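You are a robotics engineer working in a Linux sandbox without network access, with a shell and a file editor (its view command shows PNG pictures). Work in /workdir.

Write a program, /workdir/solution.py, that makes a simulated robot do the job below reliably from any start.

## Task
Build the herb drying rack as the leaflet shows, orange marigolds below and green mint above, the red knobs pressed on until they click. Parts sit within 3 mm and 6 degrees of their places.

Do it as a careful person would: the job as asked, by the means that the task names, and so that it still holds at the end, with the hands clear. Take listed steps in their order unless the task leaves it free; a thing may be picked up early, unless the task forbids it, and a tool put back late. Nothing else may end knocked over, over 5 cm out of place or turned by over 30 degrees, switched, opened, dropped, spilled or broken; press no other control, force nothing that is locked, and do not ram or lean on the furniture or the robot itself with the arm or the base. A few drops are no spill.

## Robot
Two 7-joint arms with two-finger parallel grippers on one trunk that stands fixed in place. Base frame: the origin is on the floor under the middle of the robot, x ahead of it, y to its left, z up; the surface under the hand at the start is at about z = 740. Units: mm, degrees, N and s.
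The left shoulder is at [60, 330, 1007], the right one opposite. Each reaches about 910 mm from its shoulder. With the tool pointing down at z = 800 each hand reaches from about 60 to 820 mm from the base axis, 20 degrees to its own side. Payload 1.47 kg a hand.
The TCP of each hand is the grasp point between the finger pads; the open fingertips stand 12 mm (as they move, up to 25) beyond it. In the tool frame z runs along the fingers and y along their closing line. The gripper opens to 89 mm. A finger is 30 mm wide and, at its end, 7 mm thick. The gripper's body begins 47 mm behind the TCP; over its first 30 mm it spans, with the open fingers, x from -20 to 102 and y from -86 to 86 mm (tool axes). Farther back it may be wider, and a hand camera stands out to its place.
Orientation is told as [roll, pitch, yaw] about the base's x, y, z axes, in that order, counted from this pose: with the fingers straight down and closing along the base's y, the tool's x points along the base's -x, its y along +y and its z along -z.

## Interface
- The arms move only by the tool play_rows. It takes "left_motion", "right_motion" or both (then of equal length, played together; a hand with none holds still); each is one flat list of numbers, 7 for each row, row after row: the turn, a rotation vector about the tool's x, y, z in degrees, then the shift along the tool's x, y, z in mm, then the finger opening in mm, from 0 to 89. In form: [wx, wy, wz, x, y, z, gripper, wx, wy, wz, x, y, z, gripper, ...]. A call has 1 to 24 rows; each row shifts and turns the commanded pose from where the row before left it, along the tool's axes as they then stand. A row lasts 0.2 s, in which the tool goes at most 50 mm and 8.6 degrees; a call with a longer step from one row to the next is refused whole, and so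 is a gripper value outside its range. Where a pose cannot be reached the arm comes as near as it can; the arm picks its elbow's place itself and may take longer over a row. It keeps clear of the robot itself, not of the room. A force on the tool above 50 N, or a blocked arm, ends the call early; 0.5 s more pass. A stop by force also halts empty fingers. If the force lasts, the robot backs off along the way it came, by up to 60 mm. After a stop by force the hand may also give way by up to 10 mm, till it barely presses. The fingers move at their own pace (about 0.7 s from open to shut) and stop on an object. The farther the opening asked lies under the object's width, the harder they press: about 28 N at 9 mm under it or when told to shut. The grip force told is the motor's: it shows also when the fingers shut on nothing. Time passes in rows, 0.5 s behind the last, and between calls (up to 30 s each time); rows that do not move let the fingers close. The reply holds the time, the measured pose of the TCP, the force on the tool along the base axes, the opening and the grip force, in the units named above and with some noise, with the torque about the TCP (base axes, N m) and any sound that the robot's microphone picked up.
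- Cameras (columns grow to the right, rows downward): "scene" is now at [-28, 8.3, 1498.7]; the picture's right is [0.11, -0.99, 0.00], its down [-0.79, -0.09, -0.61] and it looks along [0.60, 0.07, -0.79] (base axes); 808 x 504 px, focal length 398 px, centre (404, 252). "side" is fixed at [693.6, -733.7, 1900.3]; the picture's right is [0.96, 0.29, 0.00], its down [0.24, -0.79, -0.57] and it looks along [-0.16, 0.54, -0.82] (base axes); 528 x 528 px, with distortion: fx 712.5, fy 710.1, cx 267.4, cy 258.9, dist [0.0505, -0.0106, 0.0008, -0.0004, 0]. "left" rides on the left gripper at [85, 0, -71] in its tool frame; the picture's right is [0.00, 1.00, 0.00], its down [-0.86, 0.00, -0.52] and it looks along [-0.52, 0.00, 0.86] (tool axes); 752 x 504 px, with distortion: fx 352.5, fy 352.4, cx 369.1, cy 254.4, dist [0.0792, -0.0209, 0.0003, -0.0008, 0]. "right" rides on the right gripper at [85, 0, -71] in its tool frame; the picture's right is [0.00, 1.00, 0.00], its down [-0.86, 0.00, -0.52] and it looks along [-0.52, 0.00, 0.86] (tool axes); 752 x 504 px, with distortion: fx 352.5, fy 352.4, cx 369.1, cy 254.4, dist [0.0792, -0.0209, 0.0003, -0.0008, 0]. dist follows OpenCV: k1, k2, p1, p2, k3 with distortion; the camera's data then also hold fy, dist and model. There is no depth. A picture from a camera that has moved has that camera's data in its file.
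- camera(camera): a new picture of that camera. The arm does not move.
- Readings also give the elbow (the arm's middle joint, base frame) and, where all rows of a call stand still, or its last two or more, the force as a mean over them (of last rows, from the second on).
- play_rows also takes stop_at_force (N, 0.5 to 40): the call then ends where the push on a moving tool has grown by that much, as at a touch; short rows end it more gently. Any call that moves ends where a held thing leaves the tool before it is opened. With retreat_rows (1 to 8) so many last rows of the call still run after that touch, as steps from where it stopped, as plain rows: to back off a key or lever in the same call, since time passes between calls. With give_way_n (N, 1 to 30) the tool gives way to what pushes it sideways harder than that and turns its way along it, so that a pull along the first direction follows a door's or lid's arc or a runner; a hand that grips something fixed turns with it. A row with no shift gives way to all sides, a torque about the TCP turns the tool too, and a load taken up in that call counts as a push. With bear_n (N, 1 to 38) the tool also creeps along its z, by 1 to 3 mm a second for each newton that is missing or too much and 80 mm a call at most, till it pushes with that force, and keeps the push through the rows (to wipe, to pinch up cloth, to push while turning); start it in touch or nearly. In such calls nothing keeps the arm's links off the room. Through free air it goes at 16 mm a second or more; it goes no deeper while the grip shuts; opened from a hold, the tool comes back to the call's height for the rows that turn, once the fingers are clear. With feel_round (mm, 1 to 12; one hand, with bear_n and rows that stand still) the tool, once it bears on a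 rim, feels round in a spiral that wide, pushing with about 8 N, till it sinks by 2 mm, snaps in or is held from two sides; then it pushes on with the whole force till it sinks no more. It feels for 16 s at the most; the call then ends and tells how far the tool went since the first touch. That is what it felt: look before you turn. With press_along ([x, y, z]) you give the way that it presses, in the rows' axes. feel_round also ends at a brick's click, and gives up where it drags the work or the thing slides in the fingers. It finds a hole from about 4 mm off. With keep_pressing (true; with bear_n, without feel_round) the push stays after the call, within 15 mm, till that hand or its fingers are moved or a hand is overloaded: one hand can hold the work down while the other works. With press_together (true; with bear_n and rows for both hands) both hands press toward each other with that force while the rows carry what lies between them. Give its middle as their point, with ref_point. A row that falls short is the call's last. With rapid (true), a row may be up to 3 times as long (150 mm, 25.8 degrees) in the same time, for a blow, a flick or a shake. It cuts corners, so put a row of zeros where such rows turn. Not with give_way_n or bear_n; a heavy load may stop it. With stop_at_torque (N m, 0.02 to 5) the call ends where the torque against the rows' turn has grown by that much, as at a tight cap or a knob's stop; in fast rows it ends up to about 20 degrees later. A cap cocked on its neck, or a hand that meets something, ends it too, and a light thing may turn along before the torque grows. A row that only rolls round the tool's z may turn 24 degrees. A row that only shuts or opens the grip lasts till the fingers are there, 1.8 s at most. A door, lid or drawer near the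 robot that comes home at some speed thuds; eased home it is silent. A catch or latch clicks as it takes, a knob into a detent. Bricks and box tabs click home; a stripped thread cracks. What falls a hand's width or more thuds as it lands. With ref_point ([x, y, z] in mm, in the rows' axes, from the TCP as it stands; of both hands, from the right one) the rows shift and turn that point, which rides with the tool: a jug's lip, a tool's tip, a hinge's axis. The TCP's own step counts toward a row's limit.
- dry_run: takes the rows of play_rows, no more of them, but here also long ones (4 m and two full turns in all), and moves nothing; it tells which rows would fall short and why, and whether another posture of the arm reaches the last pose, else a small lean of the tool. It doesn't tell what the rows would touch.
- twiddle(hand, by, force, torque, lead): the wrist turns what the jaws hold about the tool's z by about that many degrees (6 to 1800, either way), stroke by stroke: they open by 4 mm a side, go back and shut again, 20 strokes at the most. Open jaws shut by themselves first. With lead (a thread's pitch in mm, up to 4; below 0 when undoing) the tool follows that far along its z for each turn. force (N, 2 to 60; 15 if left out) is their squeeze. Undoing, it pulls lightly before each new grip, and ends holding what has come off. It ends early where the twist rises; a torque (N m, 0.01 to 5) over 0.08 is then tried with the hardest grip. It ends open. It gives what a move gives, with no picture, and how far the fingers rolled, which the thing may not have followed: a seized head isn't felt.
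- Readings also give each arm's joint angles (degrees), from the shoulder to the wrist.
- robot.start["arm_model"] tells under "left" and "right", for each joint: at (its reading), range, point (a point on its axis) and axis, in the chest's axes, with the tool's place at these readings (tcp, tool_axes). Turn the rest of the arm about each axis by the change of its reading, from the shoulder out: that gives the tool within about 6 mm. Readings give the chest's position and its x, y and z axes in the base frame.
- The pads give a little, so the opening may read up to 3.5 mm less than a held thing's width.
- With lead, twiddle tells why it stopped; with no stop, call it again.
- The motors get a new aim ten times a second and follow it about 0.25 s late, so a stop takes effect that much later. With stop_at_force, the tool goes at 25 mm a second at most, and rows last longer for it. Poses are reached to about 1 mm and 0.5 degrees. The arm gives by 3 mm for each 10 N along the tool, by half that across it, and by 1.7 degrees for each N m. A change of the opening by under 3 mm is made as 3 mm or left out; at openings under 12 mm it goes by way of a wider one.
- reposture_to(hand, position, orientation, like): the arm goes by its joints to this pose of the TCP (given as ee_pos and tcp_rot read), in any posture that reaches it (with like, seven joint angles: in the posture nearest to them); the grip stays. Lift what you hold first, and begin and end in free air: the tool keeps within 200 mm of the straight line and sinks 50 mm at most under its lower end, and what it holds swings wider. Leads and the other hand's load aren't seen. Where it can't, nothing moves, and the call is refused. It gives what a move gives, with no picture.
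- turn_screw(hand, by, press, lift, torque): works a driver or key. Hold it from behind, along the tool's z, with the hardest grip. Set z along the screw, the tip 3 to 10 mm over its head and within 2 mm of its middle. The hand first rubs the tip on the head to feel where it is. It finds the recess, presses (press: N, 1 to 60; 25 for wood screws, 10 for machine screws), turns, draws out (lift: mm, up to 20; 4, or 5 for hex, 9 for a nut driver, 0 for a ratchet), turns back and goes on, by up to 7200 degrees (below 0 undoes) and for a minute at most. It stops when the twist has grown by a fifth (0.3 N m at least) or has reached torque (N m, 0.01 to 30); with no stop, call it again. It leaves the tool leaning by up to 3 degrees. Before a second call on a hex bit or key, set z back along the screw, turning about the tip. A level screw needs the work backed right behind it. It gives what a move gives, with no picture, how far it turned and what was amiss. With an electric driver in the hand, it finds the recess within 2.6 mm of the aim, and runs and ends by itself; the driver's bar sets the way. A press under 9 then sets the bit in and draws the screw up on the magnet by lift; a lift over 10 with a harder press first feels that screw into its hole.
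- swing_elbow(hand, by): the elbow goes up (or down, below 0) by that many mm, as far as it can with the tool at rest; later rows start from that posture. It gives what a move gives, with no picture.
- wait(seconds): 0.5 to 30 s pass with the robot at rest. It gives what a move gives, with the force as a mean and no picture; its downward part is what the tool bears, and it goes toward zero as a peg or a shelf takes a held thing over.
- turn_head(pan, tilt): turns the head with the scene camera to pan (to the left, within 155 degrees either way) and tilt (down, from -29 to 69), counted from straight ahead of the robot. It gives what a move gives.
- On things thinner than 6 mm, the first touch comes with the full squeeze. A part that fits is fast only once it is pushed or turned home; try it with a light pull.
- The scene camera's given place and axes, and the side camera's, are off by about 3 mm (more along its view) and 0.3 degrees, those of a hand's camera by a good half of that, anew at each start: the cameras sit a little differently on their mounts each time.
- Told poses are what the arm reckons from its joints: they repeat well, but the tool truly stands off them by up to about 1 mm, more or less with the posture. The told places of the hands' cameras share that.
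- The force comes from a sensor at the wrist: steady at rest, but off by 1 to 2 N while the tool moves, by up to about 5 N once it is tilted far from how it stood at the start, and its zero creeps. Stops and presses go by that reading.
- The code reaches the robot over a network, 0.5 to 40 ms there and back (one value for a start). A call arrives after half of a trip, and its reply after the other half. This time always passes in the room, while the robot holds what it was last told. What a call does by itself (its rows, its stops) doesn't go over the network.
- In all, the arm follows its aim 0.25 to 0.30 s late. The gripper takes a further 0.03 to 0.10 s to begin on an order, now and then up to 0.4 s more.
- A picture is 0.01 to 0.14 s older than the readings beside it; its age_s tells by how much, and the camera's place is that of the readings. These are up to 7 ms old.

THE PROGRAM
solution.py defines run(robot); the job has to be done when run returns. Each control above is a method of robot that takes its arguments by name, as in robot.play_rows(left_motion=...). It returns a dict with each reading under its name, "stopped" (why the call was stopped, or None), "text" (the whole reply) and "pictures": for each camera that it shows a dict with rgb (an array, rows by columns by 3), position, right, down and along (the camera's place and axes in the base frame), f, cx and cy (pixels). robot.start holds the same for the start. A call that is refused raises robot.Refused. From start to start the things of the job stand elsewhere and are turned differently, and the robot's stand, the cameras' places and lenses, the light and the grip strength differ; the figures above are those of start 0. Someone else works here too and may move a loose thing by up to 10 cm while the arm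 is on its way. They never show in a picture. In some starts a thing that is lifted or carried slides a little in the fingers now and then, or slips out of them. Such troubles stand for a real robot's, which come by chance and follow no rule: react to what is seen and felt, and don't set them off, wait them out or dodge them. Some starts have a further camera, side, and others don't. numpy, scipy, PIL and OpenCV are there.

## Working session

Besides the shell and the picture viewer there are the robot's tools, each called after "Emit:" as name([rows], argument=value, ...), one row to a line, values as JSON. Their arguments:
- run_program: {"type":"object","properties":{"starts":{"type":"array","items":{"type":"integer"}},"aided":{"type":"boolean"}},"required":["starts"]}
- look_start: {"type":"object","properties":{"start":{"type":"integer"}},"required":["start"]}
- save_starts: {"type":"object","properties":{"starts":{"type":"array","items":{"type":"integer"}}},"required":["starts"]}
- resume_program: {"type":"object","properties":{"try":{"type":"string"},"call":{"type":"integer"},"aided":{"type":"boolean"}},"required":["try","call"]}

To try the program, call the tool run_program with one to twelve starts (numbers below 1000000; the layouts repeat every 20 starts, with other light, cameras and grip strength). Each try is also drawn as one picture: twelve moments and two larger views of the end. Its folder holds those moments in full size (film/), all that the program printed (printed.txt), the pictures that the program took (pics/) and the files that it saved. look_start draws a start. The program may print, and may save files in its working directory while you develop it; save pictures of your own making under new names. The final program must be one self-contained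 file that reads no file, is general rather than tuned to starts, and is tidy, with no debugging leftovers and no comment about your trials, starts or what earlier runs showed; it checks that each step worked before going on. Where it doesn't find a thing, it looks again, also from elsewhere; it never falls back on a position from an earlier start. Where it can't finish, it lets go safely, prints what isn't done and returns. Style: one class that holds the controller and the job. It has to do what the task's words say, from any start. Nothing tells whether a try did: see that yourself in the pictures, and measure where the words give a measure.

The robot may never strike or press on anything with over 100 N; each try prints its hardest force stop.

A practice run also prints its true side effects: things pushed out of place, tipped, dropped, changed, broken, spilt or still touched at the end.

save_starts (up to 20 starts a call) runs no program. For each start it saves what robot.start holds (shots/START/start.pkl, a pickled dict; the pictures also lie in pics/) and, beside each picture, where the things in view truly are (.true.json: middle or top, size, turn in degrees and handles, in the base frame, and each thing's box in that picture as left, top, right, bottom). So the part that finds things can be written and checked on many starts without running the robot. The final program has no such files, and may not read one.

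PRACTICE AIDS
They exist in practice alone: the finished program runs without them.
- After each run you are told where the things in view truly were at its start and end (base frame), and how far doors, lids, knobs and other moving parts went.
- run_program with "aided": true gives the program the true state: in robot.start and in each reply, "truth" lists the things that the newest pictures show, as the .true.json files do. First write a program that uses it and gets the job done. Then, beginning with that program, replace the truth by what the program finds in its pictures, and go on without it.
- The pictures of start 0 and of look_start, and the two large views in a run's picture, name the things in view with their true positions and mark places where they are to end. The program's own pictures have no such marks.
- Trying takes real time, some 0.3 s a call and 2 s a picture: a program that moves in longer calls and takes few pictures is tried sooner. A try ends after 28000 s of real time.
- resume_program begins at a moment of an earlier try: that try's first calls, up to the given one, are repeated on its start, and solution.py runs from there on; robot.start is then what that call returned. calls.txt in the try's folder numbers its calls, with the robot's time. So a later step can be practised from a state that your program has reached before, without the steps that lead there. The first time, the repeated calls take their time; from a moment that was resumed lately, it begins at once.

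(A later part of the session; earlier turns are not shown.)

```bash
cd /workdir; ls; wc -l src/*.py dev/*.py; cat build.sh; cat src/a_geom.py
```

```text
build.sh
dev
pics
runs
shots
solution.py
src
src_v1
start0
summ.py
   292 src/a_geom.py
   330 src/b_vision.py
   169 src/c_plan.py
   612 src/d_job.py
    43 dev/base.py
    27 dev/base2.py
    36 dev/camu.py
    12 dev/mont.py
    40 dev/ov.py
     9 dev/rs.py
    27 dev/t_bias.py
    42 dev/t_cal.py
    36 dev/t_col.py
    34 dev/t_det.py
    49 dev/t_fit0.py
    13 dev/t_leaf.py
    10 dev/t_meas.py
    27 dev/t_plan.py
    25 dev/t_rack.py
    72 dev/tail.py
   107 dev/test006.py
  2012 total
#!/bin/sh
cd /workdir; cat src/a_geom.py src/b_vision.py src/c_plan.py src/d_job.py > solution.py
[ "$1" = clean ] || cat dev/tail.py >> solution.py
python3 -c "import time;t=time.time();import solution;print('import',time.time()-t)"
"""Builds the herb drying rack: short posts, marigold screen, long posts, mint screen, knobs.

Lengths are in mm, angles in degrees, forces in N. A pose is a 4 x 4 matrix.
A part's own frame has its origin in the middle of its foot, with z up.
The parts are found and measured with the hand cameras, by matching models of them to the pictures.
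"""
from contextlib import suppress
from itertools import product
from types import SimpleNamespace

import cv2
import numpy as np
from scipy.optimize import linear_sum_assignment
from scipy.spatial import Delaunay
from scipy.spatial.transform import Rotation

UP = np.array([0.0, 0.0, 1.0])
TABLE = 740.0
RANDOM = np.random.default_rng(0)
UNKNOWN, BLUE, PALE, BROWN, DARK, RED, ORANGE, GREEN, WHITE = range(9)

# ---------------------------------------------------------------- poses


def rotation(vectors):
    return Rotation.from_rotvec(np.asarray(vectors, float), degrees=True).as_matrix()


def rotation_vector(turn):
    return Rotation.from_matrix(turn).as_rotvec(degrees=True)


def pose(position=(0, 0, 0), turn=np.eye(3)):
    """One pose, or a stack of them if the arguments are stacks."""
    position = np.asarray(position, float)
    matrix = np.tile(np.eye(4), np.broadcast_shapes(position.shape[:-1], turn.shape[:-2]) + (1, 1))
    matrix[..., :3, 3], matrix[..., :3, :3] = position, turn
    return matrix


def spins(angles):
    """Poses that are turned about z by these angles."""
    return pose(turn=rotation(np.multiply.outer(angles, UP)))


def raised(matrix, height):
    return pose(UP * height) @ matrix


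def inverse(matrix):
    return np.linalg.inv(matrix)


def apply(matrix, points):
    return np.asarray(points, float) @ matrix[:3, :3].T + matrix[:3, 3]


def norm(vectors):
    return np.linalg.norm(vectors, axis=-1)


def unit(vectors):
    return vectors / np.maximum(norm(vectors), 1e-9)[..., None]


def heading(vectors):
    return np.degrees(np.arctan2(vectors[..., 1], vectors[..., 0]))


def slant(vectors):
    """The angle of unit vectors from straight up."""
    return np.degrees(np.arccos(np.clip(vectors[..., 2], -1, 1)))


def wrap(angle, period=360.0):
    return (angle + period / 2) % period - period / 2


def grid(*axes):
    return np.array(list(product(*axes)), float)


def ring(radius, height, count):
    angles = np.arange(count) * 2 * np.pi / count
    return np.c_[radius * np.cos(angles), radius * np.sin(angles), np.full(count, height)]

# ---------------------------------------------------------------- shapes
# A shape is a list of solids. Each solid knows the colours that it may show and points on its skin.


def block(x, y, z, colours=(), spacing=8.0):
    """A box between the limits x, y and z."""
    low, high = np.sort(np.array([x, y, z], float)).T
    points = grid(*(np.linspace(a, b, int((b - a) / spacing) + 2) for a, b in zip(low, high)))
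    skin = points[((points == low) | (points == high)).any(axis=1)]
    return SimpleNamespace(profile=None, low=low, high=high, colours=colours, skin=skin)


def turned(profile, colours=(), x=0.0, y=0.0, rims=()):
    """A solid of revolution from its (radius, height) profile; rims are the radii of circles that show on its top."""
    profile, centre = np.array(profile, float), np.array([x, y, 0.0])
    skin = np.vstack([ring(radius, z, max(10, int(radius * 0.7))) for a, b in zip(profile, profile[1:])
                      for radius, z in np.linspace(a, b, int(norm(b - a) / 8) + 2)])
    return SimpleNamespace(profile=profile, centre=centre, rims=rims, colours=colours, skin=skin + centre)


def post(shoulder, top, colours):
    return [turned([(9.6, 0), (10.4, 0.8), (10.4, shoulder), (5, shoulder), (5, top - 1.8), (3.2, top)], colours)]


def screen(herb):
    wood = (PALE, BROWN, DARK, WHITE)
    return ([block((-88, 88), (-58, 58), (0, 4), (herb, BROWN)), block((-7, 7), (-53, 53), (0, 26), wood)]
            + [turned([(12, 0), (12, 16)], wood, x, y, rims=(12, 6)) for x, y in CORNERS]
            + [block((-88, 88), (y - 5, y + 5), (0, 15.5), wood) for y in (-58, 58)]
            + [block((x - 5, x + 5), (-58, 58), (0, 15.5), wood) for x in (-88, 88)])


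def fingertip(opening):
    """How far the fingertips stand beyond the TCP; they swing forward as they shut."""
    return np.sqrt(55 ** 2 - (opening / 2 - 9) ** 2) - 30


def fingers(opening):
    """The fingers in the tool's frame."""
    tip, gap = fingertip(opening), opening / 2
    return [block((-15.5, 15.5), (side * gap, side * (gap + thickness)), (tip - back, tip - front), spacing=5.0)
            for side in (-1, 1) for thickness, front, back in ((7.5, 0, 12), (15, 12, 62))]


def gripper(opening):
    """Fingers, knuckles, body, camera and wrist in the tool's frame."""
    span = 58 + opening / 3
    return fingers(opening) + [
        block((-15, 15), (-opening / 2 - 30, opening / 2 + 30), (-47, -25)),
        block((-15, 15), (-span, span), (-85, -42)),
        block((-24, 24), (-54, 54), (-62, -47)), block((-37, 37), (-54, 54), (-155, -62)),
        block((-57, -37), (-30, 30), (-123, -85)),
        block((76, 100), (-18, 18), (-82, -67)), block((76, 111), (-18, 18), (-104, -82)),
        block((37, 90), (-10, 10), (-135, -95)),
        turned([(40, -190), (40, -155)]), turned([(50, -290), (50, -190)])]


CORNERS = np.array([(88.0, 58.0), (-88.0, 58.0), (-88.0, -58.0), (88.0, -58.0)])
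ROUND, FLAT = ("short", "long", "knob"), ("base", "marigold", "mint")
SHAPES = {
    "leaflet": [block((6 * step, 192 - 6 * step), (-210, 210), (16.6 * step, 16.6 * step + 16.6), range(9), 30.0)
                for step in range(16)],
    "base": [block((-106, 106), (-76, 76), (0, 22), (BROWN,))]
    + [turned([(5, 22), (5, 35.2), (3.2, 37)], (PALE, WHITE), x, y) for x, y in CORNERS],
    "marigold": screen(ORANGE),
    "mint": screen(GREEN),
    "knob": [turned([(9.3, 0), (9.3, 13), (11.6, 14.6), (11.6, 22.8), (6, 28)], (RED, DARK), rims=(6,))],
    "short": post(49.8, 80.7, (DARK, BROWN)),
    "long": post(70, 98, (PALE, WHITE, BROWN)),
}


def skin(shape):
    return np.vstack([solid.skin for solid in shape])


def height(kind):
    return skin(SHAPES[kind])[:, 2].max()


def equivalents(kind, place):
    """The poses in which a part looks just the same; a round part that leans or lies gets a level y axis."""
    if kind not in ROUND:
        return place @ spins(np.array([0, 180]))
    if abs(place[2, 2]) > 0.985:
        return place @ spins(np.arange(0, 360, 15))
    return place @ spins(heading(place[2, :3]) + np.array([0, 180]))


def turned_like(kind, place, model):
    """Of the equivalent poses, the one that is turned most like the model."""
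    return max(equivalents(kind, place), key=lambda other: np.trace(other[:3, :3].T @ model[:3, :3]))


def misfit(kind, place, goal):
    """How far a part is off its goal: sideways, upward and in tilt."""
    off = inverse(goal) @ place
    corners = np.c_[CORNERS, np.zeros(4)] * (kind in FLAT)
    aside = min(norm((apply(off, corners) - side * corners)[:, :2]).max() for side in (-1, 1))
    return aside, off[2, 3], slant(off[:3, 2])


def body(shape, place):
    """A shape at a pose."""
    return SimpleNamespace(shape=shape, pose=place)


def hidden(thing, points, eye, margin=-0.15):
    """Which points does the thing, grown by the margin, hide from the eye?"""
    points, eye = apply(inverse(thing.pose), points), apply(inverse(thing.pose), eye)
    ray = np.where(np.abs(eye - points) < 1e-6, 1e-6, eye - points)
    covered = np.zeros(len(points), bool)
    for solid in thing.shape:
        if solid.profile is None:
            a, b = (solid.low - margin - points) / ray, (solid.high + margin - points) / ray
            covered |= np.maximum(np.minimum(a, b).max(1), 0) < np.minimum(np.maximum(a, b).min(1), 1)
            continue
        start = points - solid.centre
        for (r0, z0), (r1, z1) in zip(solid.profile, solid.profile[1:]):
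            if z1 == z0:
                continue
            a, b = (z0 - margin - start[:, 2]) / ray[:, 2], (z1 + margin - start[:, 2]) / ray[:, 2]
            enter, leave = np.maximum(np.minimum(a, b), 0), np.minimum(np.maximum(a, b), 1)
            slope = (r1 - r0) / (z1 - z0)
            radius, growth = r0 + margin + slope * (start[:, 2] - z0), slope * ray[:, 2]
            qa = (ray[:, :2] ** 2).sum(1) - growth ** 2
            qb = (ray[:, :2] * start[:, :2]).sum(1) - radius * growth
            qc = (start[:, :2] ** 2).sum(1) - radius ** 2
            nearest = np.clip(-qb / np.maximum(qa, 1e-9), enter, leave)
            inside = np.min([qa * t * t + 2 * qb * t + qc for t in (enter, nearest, leave)], axis=0) < 0
            covered |= inside & (enter < leave)
    return covered


def clearance(things, points, enough=25.0):
    """The least distance of the points from the things, as far as it is under enough."""
    least = enough
    for thing in things:
        local, extent = apply(inverse(thing.pose), points), skin(thing.shape)
        local = local[((local > extent.min(0) - least) & (local < extent.max(0) + least)).all(axis=1)]
        for solid in thing.shape if len(local) else ():
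            if solid.profile is None:
                gaps = [np.maximum(solid.low - local, local - solid.high)]
            else:
                radial, z = norm((local - solid.centre)[:, :2]), local[:, 2]
                gaps = [np.c_[radial - max(r0, r1), np.maximum(z0 - z, z - z1)]
                        for (r0, z0), (r1, z1) in zip(solid.profile, solid.profile[1:]) if z1 > z0]
            least = min(least, *((norm(np.maximum(gap, 0)) + np.minimum(gap.max(1), 0)).min() for gap in gaps))
    return least


def support(things, points):
    """The height of the table, the base or a screen's floor under each point."""
    level = np.full(len(points), TABLE)
    for thing in things:
        if thing.kind in FLAT:
            floor, local = thing.shape[0], apply(inverse(thing.pose), points)
            over = (np.abs(local[:, :2]) < floor.high[:2]).all(axis=1)
            level[over] = np.maximum(level[over], thing.pose[2, 3] + floor.high[2])
    return level


def outline(thing, eye, spacing=2.0):
    """Points and tangents along the edges of a thing that face the eye."""
    eye = apply(inverse(thing.pose), eye)
    points, tangents = [], []

    def line(a, b, step):
        count = max(1, int(norm(b - a) / step))
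        points.append(a + np.outer((np.arange(count) + 0.5) / count, b - a))
        tangents.append(np.tile(unit(b - a), (count, 1)))

    def circle(centre, radius, faces=None):
        radial = ring(1.0, 0.0, max(12, int(3 * np.pi * radius / spacing)))
        rim, keep = centre + radius * radial, np.ones(len(radial), bool)
        if faces is not None:
            below, above = (((eye - rim) * (radial * out + UP * up)).sum(1) > 0 for out, up in faces)
            keep = below != above
        points.append(rim[keep])
        tangents.append(np.cross(UP, radial)[keep])

    for solid in thing.shape:
        if solid.profile is None:
            (x0, y0, _), (x1, y1, z1) = solid.low, solid.high
            top = np.array([(x0, y0, z1), (x1, y0, z1), (x1, y1, z1), (x0, y1, z1)])
            for a, b in zip(top, np.roll(top, 1, 0)):
                line(a, b, spacing * 3)
            continue
        profile, local = solid.profile, eye - solid.centre
        closed = np.vstack([(0, profile[0, 1]), profile, (0, profile[-1, 1])])
        faces = np.diff(closed, axis=0)[:, ::-1] * (1, -1)
        for (radius, z), below, above in zip(profile, faces, faces[1:]):
            if below[0] * above[1] > below[1] * above[0] and not (solid.rims and z == profile[-1, 1]):
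                circle(solid.centre + UP * z, radius, (below, above))
        for radius in solid.rims:
            circle(solid.centre + UP * profile[-1, 1], radius)
        for (r0, z0), (r1, z1) in zip(profile, profile[1:]):
            if z1 - z0 < 3:
                continue
            cosine = (r0 + (r1 - r0) / (z1 - z0) * (local[2] - z0)) / max(norm(local[:2]), 1e-6)
            for side in (-1, 1) if abs(cosine) < 1 else ():
                angle = np.arctan2(local[1], local[0]) + side * np.arccos(cosine)
                radial = np.array([np.cos(angle), np.sin(angle), 0])
                line(solid.centre + radial * r0 + UP * z0, solid.centre + radial * r1 + UP * z1, spacing)
    return apply(thing.pose, np.vstack(points)), np.vstack(tangents) @ thing.pose[:3, :3].T
```

```bash
cd /workdir; cat src/b_vision.py
```

```text
# ---------------------------------------------------------------- pictures


def classify(rgb):
    """Each pixel's colour, judged against the table's blue so that the light and the camera's cast drop out."""
    logs = np.log(rgb + 6)
    blueness = np.where((logs[..., 2] - logs[..., 1] > -0.08) & (rgb[..., 1] > 40), logs[..., 2] - logs[..., 0], -9)
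    table = blueness >= np.percentile(blueness, 95) - 0.13
    red, green, blue = np.moveaxis(logs - np.median(logs[table], axis=0), 2, 0)
    warmth = red - blue
    blush = red - green - 0.52 * warmth
    rules = [((warmth < 0.17) & (np.abs(blush) < 0.12), BLUE), (blush < -0.17, GREEN),
             ((blush > 0.23) & (warmth > 0.8), RED), ((green < -0.65) & (warmth > 0.58) & (blush > 0.03), DARK),
             (warmth > 1.2, ORANGE), (green < -0.6, UNKNOWN), (warmth > 0.87, BROWN), (warmth > 0.53, PALE),
             ((warmth > 0.28) & (green > 0.1), WHITE)]
    colours = np.select(*zip(*rules), UNKNOWN).astype(np.uint8)
    colours[[0, -1]], colours[:, [0, -1]] = UNKNOWN, UNKNOWN
    return colours


def make_view(picture, tool, opening, mount=(0, 0, 0)):
    """A hand camera's picture with what is needed to read it; mount is the error of the camera's told place."""
    rgb = cv2.GaussianBlur(picture["rgb"].astype(np.float32), (0, 0), 0.7)
    return SimpleNamespace(
        rgb=rgb, colours=classify(rgb), fingers=body(fingers(opening), tool),
        eye=picture["position"] + tool[:3, :3] @ mount,
        axes=np.array([picture["right"], picture["down"], picture["along"]]),
        focal=np.array([picture["f"], picture.get("fy", picture["f"])]),
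        centre=np.array([picture["cx"], picture["cy"]]), lens=picture.get("dist", [0.0] * 5))


def project(view, points):
    """The pixels of points; those outside the field of view land outside the picture."""
    local = (points - view.eye) @ view.axes.T
    x, y = np.moveaxis(local[..., :2] / np.maximum(local[..., 2:], 1.0), -1, 0)
    k1, k2, p1, p2, k3 = view.lens
    x, y = np.clip(x, -9, 9), np.clip(y, -9, 9)
    r2 = np.minimum(x * x + y * y, 2.5)
    scale = 1 + r2 * (k1 + r2 * (k2 + r2 * k3))
    return np.stack([x * scale + 2 * p1 * x * y + p2 * (r2 + 2 * x * x),
                     y * scale + 2 * p2 * x * y + p1 * (r2 + 2 * y * y)], axis=-1) * view.focal + view.centre


def colours_at(view, points):
    pixels = np.clip(np.rint(project(view, points)).astype(int), 0, np.array(view.colours.shape[::-1]) - 1)
    return view.colours[pixels[..., 1], pixels[..., 0]]


def sample(view, pixels):
    return cv2.remap(view.rgb, pixels.astype(np.float32), None, cv2.INTER_LINEAR, borderMode=cv2.BORDER_REPLICATE)


def climb(score, size, rounds=6, width=1.0):
    """The vector that scores best, sought among those with numbers of about that width or less."""
    mean = np.zeros(size)
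    for _ in range(rounds):
        steps = mean + width * RANDOM.standard_normal((300, size))
        best = steps[np.argsort(0.01 * (steps ** 2).sum(1) - score(steps))[:20]]
        mean, width = best.mean(0), 0.7 * best.std(0) + 0.2 * width
    return mean


def mount_error(view):
    """How far the camera sits off its told place, along the tool's axes; the dark, wide open fingers show it."""
    # Edges of a finger, as two ends and the way out of the finger.
    edges = np.array([((-14.1, 44.4, -22), (-14.1, 44.4, 8), (-1, 0, 0)), ((-10, 44.4, 10.1), (10, 44.4, 10.1), UP),
                      ((15, 47.5, 10.2), (15, 51, 10.2), UP), ((15, 52.1, 8.7), (15, 52.1, 2), (0, 1, 0)),
                      ((15, 52.7, -4), (15, 52.7, -16), (0, 1, 0))])
    first, last, outward = np.vstack([edges, edges * (1, -1, 1)]).transpose(1, 0, 2)
    points = np.linspace(first, last, 10)

    def light(errors, out):
        spots = apply(view.fingers.pose, (points + out * outward).reshape(-1, 3) - errors[:, None])
        return np.log(sample(view, project(view, spots)).mean(2) + 6)

    return 3 * climb(lambda steps: sum(np.tanh(1.5 * (light(3 * steps, out) - light(3 * steps, -out))).mean(1)
                                       for out in (0.6, 1.5, 3.5)), 3, rounds=10)


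def without(view, things):
    """The view with all pixels that the fingers or these things account for set to UNKNOWN."""
    colours = view.colours.copy()
    for thing in [view.fingers, *things]:
        masks = {}
        for solid in thing.shape:
            points = apply(thing.pose, solid.skin)
            points = points[(points - view.eye) @ view.axes[2] > 20]
            if len(points):
                hull = cv2.convexHull(np.rint(project(view, points)).astype(np.int32))
                mask = masks.setdefault(solid.colours or range(9), np.zeros_like(colours))
                cv2.fillConvexPoly(mask, hull, 1)
                cv2.polylines(mask, [hull], True, 1, 9)
        for own, mask in masks.items():
            colours[mask > 0] *= ~np.isin(colours[mask > 0], own)
    return SimpleNamespace(**{**vars(view), "colours": colours})

# ---------------------------------------------------------------- finding things by their colours
# A pattern lists points of a thing, with what each colour that is seen there says for or against the thing.


def showing(colour, *alike):
    votes = np.full(9, -0.5)
    votes[[UNKNOWN, WHITE, BLUE]] = 0, 0, -1
    votes[list(alike)], votes[colour] = 0.3, 1
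    return votes


def pattern(colour, *groups):
    """From the telling colour and groups of (points, votes, weight)."""
    return SimpleNamespace(
        colour=colour, points=np.vstack([points for points, _, _ in groups]), counted=None,
        votes=np.vstack([np.tile(votes * weight / len(points), (len(points), 1)) for points, votes, weight in groups]))


def border(x, y, z):
    along = np.linspace(-1, 1, 9)
    return np.vstack([grid(along * x, (-y, y), (z,)), grid((-x, x), along[1::2] * y, (z,))])


def round_pattern(kind, colour, *alike):
    """The colour must fill the part and end around it; which outer points count depends on the angle of view."""
    radii, heights = SHAPES[kind][0].profile.T
    levels = np.linspace(2.5, heights[-1] - 2.5, 7 if kind != "knob" else 4)
    inner = np.vstack([ring(np.interp(z, heights, radii) - 2.5, z, 4) for z in levels])
    outer = np.vstack([ring(np.interp(z, heights, radii) + 4, z, 4) for z in levels]
                      + [ring(radii[0], -4, 4), ring(0, heights[-1] + 4, 1)])
    found = pattern(colour, (inner, showing(colour, *alike), 1.0), (outer, -np.eye(9)[colour], 1.5))
    part, sights = body(SHAPES[kind], pose()), rotation(np.outer(np.arange(0, 181, 10), (0, 1, 0))) @ UP * 1e4
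    free = [~(hidden(part, outer, sight, 2.5) | hidden(part, outer, -sight, 2.5)) for sight in sights]
    found.counted = np.hstack([np.ones((len(free), len(inner))), free])
    return found


def screen_pattern(herb, *alike):
    frame = np.vstack([border(85, 55, 14), border(91, 61, 14), border(91, 61, 3), grid((-4, 4), (-40, 0, 40), (24,)),
                       *(ring(10, 13, 4) + (x, y, 0) for x, y in CORNERS)])
    return pattern(herb, (frame, showing(PALE, BROWN, WHITE), 0.7),
                   (grid((-65, -45, -25, 25, 45, 65), (-35, -12, 12, 35), (8,)), showing(herb, *alike), 0.4))


def leaflet_points(*insets):
    """Points along the lower edges of the leaflet's front, that far inside them."""
    sheet = np.vstack([grid(np.linspace(-190, 190, 7), insets),
                       *(grid((inset - 210, 210 - inset), (20, 35, 50, 65)) for inset in insets)])
    return np.c_[sheet[:, 1] * 0.342, sheet[:, 0], sheet[:, 1] * 0.94]


PATTERNS = {
    "leaflet": pattern(WHITE, (leaflet_points(5, 16), showing(WHITE, PALE), 0.6),
                       (leaflet_points(-6, -20), np.eye(9)[BLUE] - np.eye(9)[WHITE], 0.6)),
    "base": pattern(BROWN, (np.vstack([border(102, 72, 22), border(60, 35, 22)]), showing(BROWN, PALE, DARK), 0.7),
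                    (np.c_[CORNERS, np.full(4, 32)], showing(PALE, WHITE), 0.15),
                    (border(114, 84, 22), np.eye(9)[BLUE], 0.25)),
    "marigold": screen_pattern(ORANGE, BROWN),
    "mint": screen_pattern(GREEN),
    "knob": round_pattern("knob", RED, DARK),
    "short": round_pattern("short", DARK, BROWN),
    "long": round_pattern("long", PALE, WHITE),
}


def agreement(views, kind, poses):
    """How well each pose fits, summed over the views: near 1 where the thing is seen, near -1 where it is not."""
    model, total = PATTERNS[kind], np.zeros(len(poses))
    for view in views:
        turns, places, counted = poses[:, :3, :3], poses[:, :3, 3], 1.0
        if kind in ROUND:
            axis = turns[:, :, 2]
            sight = unit(view.eye - places - axis * model.points[:, 2].mean())
            side = unit(np.cross(axis, sight) + 1e-6)
            turns = np.stack([np.cross(side, axis), side, axis], axis=2)
            counted = model.counted[np.rint(np.degrees(np.arccos((axis * sight).sum(1) * 0.9999)) / 10).astype(int)]
        seen = colours_at(view, model.points @ turns.transpose(0, 2, 1) + places[:, None])
        total += (model.votes[np.arange(len(model.points)), seen] * counted).sum(1)
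    return total


def nudges(frame, steps):
    """Small motions, each a turn and a shift along the axes of the frame."""
    return frame @ pose(steps[..., 3:], rotation(steps[..., :3])) @ inverse(frame)


def polish(views, kind, start, frame, spread):
    """The best-agreeing pose near the start, and its agreement; spread is the doubt about the six nudges."""
    best = climb(lambda steps: agreement(views, kind, nudges(frame, steps * spread) @ start), 6)
    found = nudges(frame, best * spread) @ start
    return found, agreement(views, kind, found[None])[0]


def attitudes(kind):
    """The ways a thing may rest, as (poses about its middle, height of that middle, how likely it is)."""
    if kind not in ROUND:
        angles = np.arange(-24, 25, 3) if kind == "leaflet" else np.arange(0, 180, 6)
        return [(spins(angles) @ pose(UP * -15), 15.0, 1.0)]
    middle = {"knob": 14.0, "short": 25.0, "long": 35.0}[kind]
    about = pose(UP * -middle)
    lying = spins(np.arange(0, 360, 15)) @ pose(turn=rotation((0, 86 if kind == "knob" else 90, 0))) @ about
    ways = [(about[None], middle, 1.0), (lying, 11.0, 0.85)]
    return ways + [(pose(turn=rotation((180, 0, 0)))[None] @ about, middle, 0.8)] * (kind == "knob")


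def doubt(kind, place, shift, free=False):
    """The frame and the spread of the nudges for a thing at rest; one that rests flat can only slide and swivel."""
    frame = pose(apply(place, UP * height(kind) * 0.4 * (kind in ROUND)))
    turn, lean = shift * (2.0 if kind in ROUND else 0.25 if kind == "leaflet" else 0.5), slant(place[:3, 2])
    if free or abs(wrap(lean, 90)) > 4.5:
        return frame, np.array([turn, turn, turn, shift, shift, 0.7 * shift])
    return frame, np.array([0.05, 0.05, 0.05 if kind in ROUND and abs(lean - 90) > 45 else turn, shift, shift, 0.05])


def candidates(views, kind, things, level=None):
    """The likeliest poses of a thing, best first, as (agreement, pose).

    It stands upright at the level if one is given, else it rests in any way on the table or the things."""
    step, window = (3.0, 3) if kind in ROUND else (11.0, 17) if kind == "leaflet" else (7.0, 9)
    xs, ys = np.arange(120, 1050, step), np.arange(-700, 800, step)
    spots = np.stack([*np.meshgrid(xs, ys), np.zeros((len(ys), len(xs)))], axis=-1).reshape(-1, 3)
    spots[:, 2] = TABLE

    def showing_at(points, colour):
        return sum(colours_at(view, points) == colour for view in views).reshape(len(ys), -1).astype(np.float32)

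    blue = cv2.findNonZero(cv2.erode(showing_at(spots, BLUE), np.ones((7, 7))))
    if blue is None:
        return []
    table = cv2.fillConvexPoly(np.zeros((len(ys), len(xs)), np.uint8), cv2.convexHull(blue), 1)
    table = table if kind in ROUND else cv2.dilate(table, np.ones((25, 25)))
    spots[:, 2] = level or support(things, spots)
    found = []
    for turns, middle, likelihood in attitudes(kind)[:1 if level else None]:
        middles = spots + UP * middle
        seeds = np.flatnonzero(cv2.blur(showing_at(middles, PATTERNS[kind].colour), (window, window)) * table > 0.2)
        if not len(seeds):
            continue
        poses = pose(middles[seeds])[:, None] @ turns
        scores = np.array([agreement(views, kind, poses[:, turn]) for turn in range(len(turns))]).T
        poses, scores = poses[np.arange(len(seeds)), scores.argmax(1)], scores.max(1)
        for _ in range(4):
            best = scores.argmax()
            if scores[best] < 0.2:
                break
            place, score = polish(views, kind, poses[best], *doubt(kind, poses[best], step))
            found.append((score * likelihood, place))
            if not level:
                place, score = polish(views, kind, place, *doubt(kind, place, 9, free=True))
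                found.append((score * 0.72, place))
            scores[norm(middles[seeds] - middles[seeds[best]]) < 6 * step] = -np.inf
    return sorted(found, key=lambda entry: -entry[0])

# ---------------------------------------------------------------- measuring things by their edges


def visible_edges(view, pieces, others):
    """The points of the pieces' outlines that the view should show, and the way across the outline in the picture."""
    points, tangents = map(np.vstack, zip(*(outline(piece, view.eye) for piece in pieces)))
    pixels = project(view, points)
    seen = ((pixels > 4) & (pixels < np.array(view.colours.shape[::-1]) - 5)).all(axis=1)
    for thing, margin in [(piece, -0.15) for piece in pieces] + [(other, 1.0) for other in [view.fingers, *others]]:
        seen[seen] = ~hidden(thing, points[seen], view.eye, margin)
    along = unit(project(view, points + 0.1 * tangents) - pixels)
    return points[seen], along[seen, ::-1] * (1, -1)


def nearest_edges(view, pixels, across, reach):
    """For each pixel of an outline: the nearest strong edge across it, and a weight."""
    offsets = np.arange(-reach - 1, reach + 1.01, 0.5)
    lines = pixels[:, None] + offsets[:, None] * across[:, None]
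    profile = sum(sample(view, lines + across[:, None, ::-1] * (k, -k)) for k in (-1, 0, 1)) / 3
    slope = norm(profile[:, 2:] - profile[:, :-2])
    before, here, after, offsets = slope[:, :-2], slope[:, 1:-1], slope[:, 2:], offsets[2:-2]
    peaks = here * (here >= np.maximum(before, after)) * np.exp(-(offsets / reach) ** 2)
    best = np.arange(len(pixels)), peaks.argmax(1)
    offset = offsets[best[1]] + 0.25 * (before - after)[best] / np.minimum((before - 2 * here + after)[best], -1e-6)
    return pixels + across * offset[:, None], np.minimum(here[best] / 15, 1) * (peaks[best] > 3)


def refine(view, pieces, others, frame, spread, steps, reaches=(3, 2), focus=None):
    """Draws the nudged pieces' edges onto the nearest ones in the view; those near the focus point count most.

    Gives the motion and the share of the edges that then match."""
    for reach in reaches:
        motion = nudges(frame, steps * spread)
        points, across = visible_edges(view, [body(piece.shape, motion @ piece.pose) for piece in pieces], others)
        if len(points) < 12:
            return np.eye(4), 0.0
        edges, weights = nearest_edges(view, project(view, points), across, reach)
        points = apply(inverse(motion), points)
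        care = np.ones(len(points)) if focus is None else 0.15 + np.exp(-(norm(points - focus) / 35) ** 2)
        for _ in range(4):
            trials = nudges(frame, (steps + np.vstack([np.zeros(6), 0.01 * np.eye(6)])) * spread)
            misses = np.array([((project(view, apply(trial, points)) - edges) * across).sum(1) for trial in trials])
            slopes, misses = (misses[1:] - misses[0]) / 0.01, misses[0]
            trust = care * weights / (1 + (4 * misses / reach) ** 2) * 100 / max(care.sum(), 25)
            steps = steps - np.linalg.solve(slopes * trust @ slopes.T + np.eye(6), slopes * trust @ misses + steps)
    return nudges(frame, steps * spread), np.average((np.abs(misses) < 1.2) & (weights > 0), weights=care)


def fit_edges(view, pieces, others, frame, spread):
    """The motion that best lays the pieces' edges on those in the view, and the share of them that then match."""
    points, across = visible_edges(view, pieces, others)
    if len(points) < 12:
        return np.eye(4), 0.0
    points, across = points[::len(points) // 300 + 1], across[::len(points) // 300 + 1]

    def contrast(steps):
        motions = nudges(frame, steps * spread)
        pixels = project(view, points @ motions[:, :3, :3].transpose(0, 2, 1) + motions[:, None, :3, 3])
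        return sum(np.minimum(norm(sample(view, pixels + out * across) - sample(view, pixels - out * across)) / 40, 1)
                   for out in (1.5, 4)).mean(1)

    best = refine(view, pieces, others, frame, spread, np.zeros(6), (9, 5, 3, 2))
    for width in (0.7, 1.0, 1.3, 1.6, 2.0, 2.0):
        other = refine(view, pieces, others, frame, spread, climb(contrast, 6, width=width), (5, 3, 2))
        best = other if other[1] > best[1] + 0.02 * width else best
        if best[1] > 0.85:
            break
    return best


def fit_resting(view, kind, place, others):
    """The pose of a resting thing and the share of its edges that match.

    The told poses are a little off, so a flat-resting thing may seem raised or tilted; that is undone."""
    frame, spread = doubt(kind, place, 2.5)
    motion, share = fit_edges(view, [body(SHAPES[kind], place)], others, frame,
                              np.maximum(spread, (0.2, 0.2, 0, 0, 0, 1)))
    step = inverse(frame) @ motion @ frame
    steps = np.r_[rotation_vector(step[:3, :3]), step[:3, 3]]
    return nudges(frame, steps * (spread > 0.1)) @ place, share
```

```bash
cd /workdir; cat src/c_plan.py; cat dev/tail.py
```

```text
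# ---------------------------------------------------------------- arms and grasps

SHOULDERS = {"left": np.array([60.0, 330.0, 1007.0]), "right": np.array([60.0, -330.0, 1007.0])}
DOWN = np.diag([-1.0, 1.0, -1.0])
OVER_POSTS = TABLE + 120
LEANS = range(-30, 31, 15)


def upright_tool(position, yaw):
    return pose(position) @ spins(yaw) @ pose(turn=DOWN)


def wrist(hand, tools):
    """From the shoulder to the point of the tool's axis that lies level with the wrist."""
    return tools[..., :3, 3] - 247 * tools[..., :3, 2] - SHOULDERS[hand]


def twist(hand, tools):
    """The tool's turn against the arm; the last joint's stops lie at 0 and 360."""
    return (heading(tools[..., :3, 1]) - 90 - heading(wrist(hand, tools))) % 360


def strain(hand, tools):
    """How awkward tool poses are for an arm; infinite where it cannot reach them."""
    reach, axis = wrist(hand, tools), tools[..., :3, 2]
    stretch = np.hypot((reach * axis).sum(-1), norm(np.cross(reach, axis)) - 76)
    wrung, lean = np.abs(twist(hand, tools) - 180), slant(-axis)
    cost = np.maximum(stretch - 590, 0) / 30 + np.maximum(260 - stretch, 0) / 40 + np.maximum(wrung - 125, 0) / 25
    return np.where((stretch > 641) | (stretch < 170) | (wrung > 160) | (lean > 62), np.inf, cost + lean / 18)


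def opening_for(width):
    return min(width + 26.0, 89.0)


def crowding(things, tool, opening):
    """How tight it is for the gripper to come down to a pose; infinite where it would touch something."""
    points = apply(tool, skin(gripper(opening)))
    if points[:, 2].min() < TABLE + 0.5:
        return np.inf
    near = [thing for thing in things if norm(thing.pose[:2, 3] - tool[:2, 3]) < 450]
    gap = clearance(near, np.vstack([points + UP * lift for lift in (0, 30, 70, 130)]), 18.0)
    return np.inf if gap < 1 else (18 - gap) / 12 + max(7 - gap, 0)


def tilted(tool, angle):
    return tool @ pose(turn=rotation((0, angle, 0)))


def seating_handles(kind):
    """The ways to hold a part while it is put on, as (tool pose in the part's frame, width, extra cost)."""
    if kind in ROUND:
        level, width = {"short": (39, 21), "long": (58, 21), "knob": (19.5, 24)}[kind]
        return [(tilted(upright_tool((0, 0, level), 0), angle) @ pose(UP * -13), width, 0) for angle in LEANS]
    # Leaning the other way, the camera sees little of the rack past the screen.
    return [(tilted(upright_tool((0, 0, 21), 90), angle) @ pose(UP * -13), 14, max(angle, 0) / 12) for angle in LEANS]


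def handles(kind):
    """All ways to hold a part: also by a screen's rails, and a lying part from any side or end to end."""
    found = seating_handles(kind)
    if kind not in ROUND:
        spots = [((88, 0, 12), 90), ((88, 0, 12), -90)] + [((x, 58, 12), yaw) for x in (-35, 35) for yaw in (0, 180)]
        return found + [(tilted(upright_tool(*spot), angle) @ pose(UP * -13), 10, 6) for spot in spots for angle in LEANS]
    middle, width, _ = found[len(found) // 2]
    found += [(tilted(middle @ pose(UP * 13), angle) @ pose(UP * -13), width, 0) for angle in range(45, 316, 15)]
    # A long post is too long for the fingers, so one of them takes its shoulder, just over the pin.
    width, depth = {"short": (81, 5), "long": (70, -5.5), "knob": (28, 7)}[kind]
    return found + [(pose(UP * width / 2, rotation(UP * angle) @ rotation((side, 0, 0)))
                     @ pose((shift, 0, depth - fingertip(width))), width, 5 + abs(shift) / 8)
                    for angle, side in product((70, 90, 110, 250, 270, 290), (90, -90)) for shift in (-7, 0, 7)]


def pressing_tools(top):
    """Poses in which the shut fingertips touch a point from above; leaning, they touch it with their lower edge."""
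    return np.array([tilted(upright_tool(top, yaw), angle) @ pose((14 * np.sign(angle), 0, -fingertip(0)))
                     for yaw in range(0, 360, 20) for angle in range(-32, 33, 8)])


def off_floor(tools, width, floor):
    """The tool poses, each raised as far as its fingers need to stay over the floor when they grip."""
    lowest = (tools[:, 2, :3] @ skin(fingers(width)).T).min(1) + tools[:, 2, 3]
    return pose(np.outer(np.maximum(floor + 2 - lowest, 0), UP)) @ tools


def choices(tools, costs, things, opening, count=2):
    """The few best of some tool poses, as (cost, index)."""
    found = []
    for index in np.argsort(costs):
        if costs[index] >= (found[count - 1][0] if len(found) >= count else np.inf):
            break
        found = sorted(found + [(costs[index] + crowding(things, tools[index], opening), index)])
    return [entry for entry in found[:count] if np.isfinite(entry[0])]


def lowering_strain(hand, kind, tools):
    """The strain on the last stretch of the way down to these tool poses."""
    return np.maximum(strain(hand, tools), strain(hand, raised(tools, 45 if kind in ROUND else 70)))


def onward(kind, places, goal, things):
    """How awkward it is to take a part from each of these free places and put it on at the goal."""
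    costs, starts = np.full(places.shape[:-2], np.inf), places[..., None, :, :] @ equivalents(kind, np.eye(4))
    for hand, (handle, width, cost) in product(SHOULDERS, seating_handles(kind)):
        puts = equivalents(kind, goal) @ handle
        for last, _ in choices(puts, lowering_strain(hand, kind, puts), things, opening_for(width), 1):
            costs = np.minimum(costs, cost + last + strain(hand, raised(starts @ handle, 50)).min(-1))
    return costs


def transfers(part, goals, things, twists, seating):
    """The best ways to bring a part to one of the goals, which are (pose, cost); twists are the arms' present ones.

    The more often the part has been tried, the more chance has a say, so that a way that fails is not kept to."""
    starts = equivalents(part.kind, part.pose)
    ends = [(end, cost) for goal, cost in goals for end in equivalents(part.kind, goal)]
    ends, end_costs = map(np.array, zip(*ends))
    floor = support(things, part.pose[None, :3, 3])[0] if part.kind in ROUND else part.pose[2, 3] + 4
    options, plans = [], []
    for hand, (handle, width, cost) in product(SHOULDERS, (seating_handles if seating else handles)(part.kind)):
        picks = off_floor(starts @ handle, width, floor)
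        costs = cost + strain(hand, picks) + np.abs(twist(hand, picks) - twists[hand]) / 400
        costs += part.tries * RANDOM.uniform(0, 0.7, len(costs)) + part.tries * RANDOM.uniform(0, 0.7)
        if np.isfinite(costs.min()):
            options.append((costs.min(), hand, picks, costs, width))
    for least, hand, picks, costs, width in sorted(options, key=lambda option: option[0]):
        if len(plans) >= 8 and least > plans[7].cost:
            break
        for cost, index in choices(picks, costs, things, opening_for(width)):
            held = inverse(picks[index]) @ starts[index]
            puts = ends @ inverse(held)
            put_costs = (end_costs + lowering_strain(hand, part.kind, puts)
                         + np.abs(twist(hand, puts) - twist(hand, picks[index])) / 400)
            plans += [SimpleNamespace(cost=cost + more, hand=hand, width=width, start=starts[index], pick=picks[index],
                                      end=ends[other], put=puts[other])
                      for more, other in choices(puts, put_costs, things, opening_for(width))]
        plans.sort(key=lambda plan: plan.cost)
    return plans[:8]


def line(start, end, step, swivel=0.0):
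    """Poses along the straight way to the end; of the turn, swivel degrees go about the upright."""
    rest = rotation_vector(start[:3, :3].T @ rotation(UP * -swivel) @ end[:3, :3])
    count = int(max(norm(end[:3, 3] - start[:3, 3]) / step, (abs(swivel) + norm(rest)) / 8)) + 1
    shares = np.arange(1, count + 1)[:, None] / count
    turns = rotation(shares * UP * swivel) @ start[:3, :3] @ rotation(shares * rest)
    return pose(start[:3, 3] + shares * (end[:3, 3] - start[:3, 3]), turns)


def rows(start, poses, opening):
    """The flat list of rows that leads through the poses."""
    steps = inverse(np.concatenate([start[None], poses[:-1]])) @ poses
    return np.c_[rotation_vector(steps[:, :3, :3]), steps[:, :3, 3], np.full(len(steps), opening)].ravel().tolist()


def swivel_between(hand, start, start_twist, end):
    """The turn about the upright that leads from start to end without passing the last joint's stops."""
    return twist(hand, end) - start_twist + heading(wrist(hand, end)) - heading(wrist(hand, start))


def flight(start, end, swivel, points, things):
    """The lowest two poses over start and end between which the points, fixed to the tool, pass over everything."""
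    for level in np.arange(OVER_POSTS, OVER_POSTS + 260, 15):
        first, last = (raised(tool, max(level - apply(tool, points)[:, 2].min(), 0)) for tool in (start, end))
        swept = np.vstack([apply(tool, points) for tool in line(first, last, 20, swivel)])
        if swept[:, 2].min() > OVER_POSTS - 8 and clearance(things, swept, 16.0) >= 16:
            break
    return first, last



# ================================================================ development hooks
import time as _time, pickle as _pickle
np.set_printoptions(precision=1, suppress=True, linewidth=200)
_KIND={'drying rack base':'base','marigold screen':'marigold','mint screen':'mint','short post':'short','long post':'long','post knob':'knob','leaflet':'leaflet'}
_S=SimpleNamespace(truth=[],n=0,t0=_time.time(),fits=[],log=[],me=None)
import builtins as _b
_F=open('log.txt','w') if __name__!='solution' or True else None
def print(*a): _b.print(*a); _b.print(*a,file=_F,flush=True)
def _p(*a): _b.print(f"[{_S.me.readings['time_s'] if _S.me else 0:.0f}s r{_time.time()-_S.t0:.0f} p{_S.n}]",*a,file=_F,flush=True)
def _d(P): return None if P is None else f"{P[:3,3]} sl{slant(P[:3,2]):.1f} yaw{heading(P[:3,0]):.1f}"
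def _true(kind,P):
    c=apply(P,UP*height(kind)/2); L=[t for t in _S.truth if _KIND.get(t['name'])==kind]
    if not L: return None
    return min(L,key=lambda t:norm(np.array(t['centre'])-c))
def _err(kind,P):
    t=_true(kind,P)
    return '' if t is None else f"ERR{apply(P,UP*height(kind)/2)-t['centre']} tt{t['tilt']}"+(f" dyaw{wrap(heading(P[:3,0])-t['yaw'],180):.1f}" if kind not in ROUND else '')
class _Robot:
    def __init__(s,r): s.r=r; s.start=r.start; s.Refused=r.Refused
    def __getattr__(s,n):
        def f(**kw):
            r=getattr(s.r,n)(**kw)
            if n=='camera': _S.n+=1; _S.truth=r.get('truth',[]); _S.pic=(kw['camera'],r)
            if n=='dry_run' and 'fall short' in r['text']: _p('dry',r['text'][:300])
            if n=='play_rows':
                h='left' if 'left_motion' in kw else 'right'
                if r['stopped'] or r.get('heard') or 'bear_n' in kw or kw.get('stop_at_force',0)>10: _p('  play',h,{k:v for k,v in kw.items() if 'motion' not in k and k!='press_along'},r[h+'_ee_pos'],'F',r[h+'_ft_force'],'w',r[h+'_grip_width'],str(r['stopped'])[:90],r.get('heard'))
            return r
        return f
_fit=fit_edges
def fit_edges(view,pieces,others,*a,**k):
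    m,s=_fit(view,pieces,others,*a,**k); _S.fits.append(round(float(s),2)); return m,s
def _wrap(name,before=None,after=None):
    f=getattr(RackBuilder,name)
    def g(self,*a,**k):
        _S.me=self
        if before: before(self,*a,**k)
        _S.fits=[]; r=f(self,*a,**k)
        if after: after(self,r,*a,**k)
        return r
    setattr(RackBuilder,name,g)
def _look(s,r,hand):
    c,rep=_S.pic; pic={k:v for k,v in rep['pictures'][c].items() if k!='rgb'}
    _S.log.append(dict(n=_S.n,hand=hand,pic=pic,tool=s.tool(hand),width=s.readings[hand+'_grip_width'],truth=_S.truth,mnt=s.mounts[hand],things=[(t.kind,t.pose,t.seat is not None,bool(s.load and s.load.part is t)) for t in s.things]))
_wrap('look',after=_look)
def _sb(s): _S.miss=s.missing()
def _sa(s,r):
    for t in _S.miss:
        if t.pose is not None: _p('found',t.kind,_d(t.pose),_err(t.kind,t.pose))
    if s.missing(): _p('missing',[t.kind for t in s.missing()],_S.fits)
_wrap('search',_sb,_sa)
_wrap('lose',lambda s,t:_p('LOSE',t.kind,_d(t.pose)))
_wrap('look_at',after=lambda s,r,spot:_p('look_at',spot,s.busy,s.aims[s.busy][:3,3]))
_wrap('measure',after=lambda s,r,t,v:(not r or norm(t.pose[:2,3]-s.aims[s.busy][:2,3])<30) and _p('  measure',t.kind,r,_S.fits,_d(t.pose),_err(t.kind,t.pose)))
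_wrap('plan',after=lambda s,r,part,goals,seating:_p('PLAN',part.kind,part.pose[:3,3],'seat' if seating else 'relay',r and f"{r.hand} cost {r.cost:.1f} to {r.end[:3,3]} twist {twist(r.hand,r.pick):.0f}>{twist(r.hand,r.put):.0f} lean {slant(-r.pick[:3,2]):.0f}>{slant(-r.put[:3,2]):.0f} w{r.width}"))
_wrap('sight_load',after=lambda s,r,v:_p('  load',r,_S.fits,'grip',s.load.grip[:3,3],f'axis{np.degrees(s.load.grip[:2,2])}',_err(s.load.part.kind,s.load.part.pose)))
def _rack(s,r,v,seat):
    e=''
    r=s.base.pose@seat.offset
    if _S.truth:
        below={'short':'base','marigold':'base','long':'marigold','mint':'marigold','knob':'mint'}[seat.kind]; lv=0 if below=='base' else STEPS[below][0]
        e=_err(below,raised(r@inverse(seat.offset),lv))
    _p('  rack',_S.fits,_d(r),e)
_wrap('sight_rack',after=_rack)
_wrap('push_on',after=lambda s,r,seat,tool,feel:_p('  push_on',r,'left',round(s.tool(s.busy)[2,3]-tool[2,3],1),'xy',s.tool(s.busy)[:2,3]-tool[:2,3]))
_wrap('confirm',after=lambda s,r,h,part,seat:_p('SEATED',part.kind,_S.fits,part.fast,_err(part.kind,part.pose)))
_wrap('press',after=lambda s,r,part,seat,force:_p('PRESS',part.kind,force,r,s.busy,f'lean {slant(-s.aims[s.busy][:3,2]):.0f}'))
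def run(robot):
    try: RackBuilder(_Robot(robot)).run()
    finally: _pickle.dump(_S.log,open('log.pkl','wb'))
```

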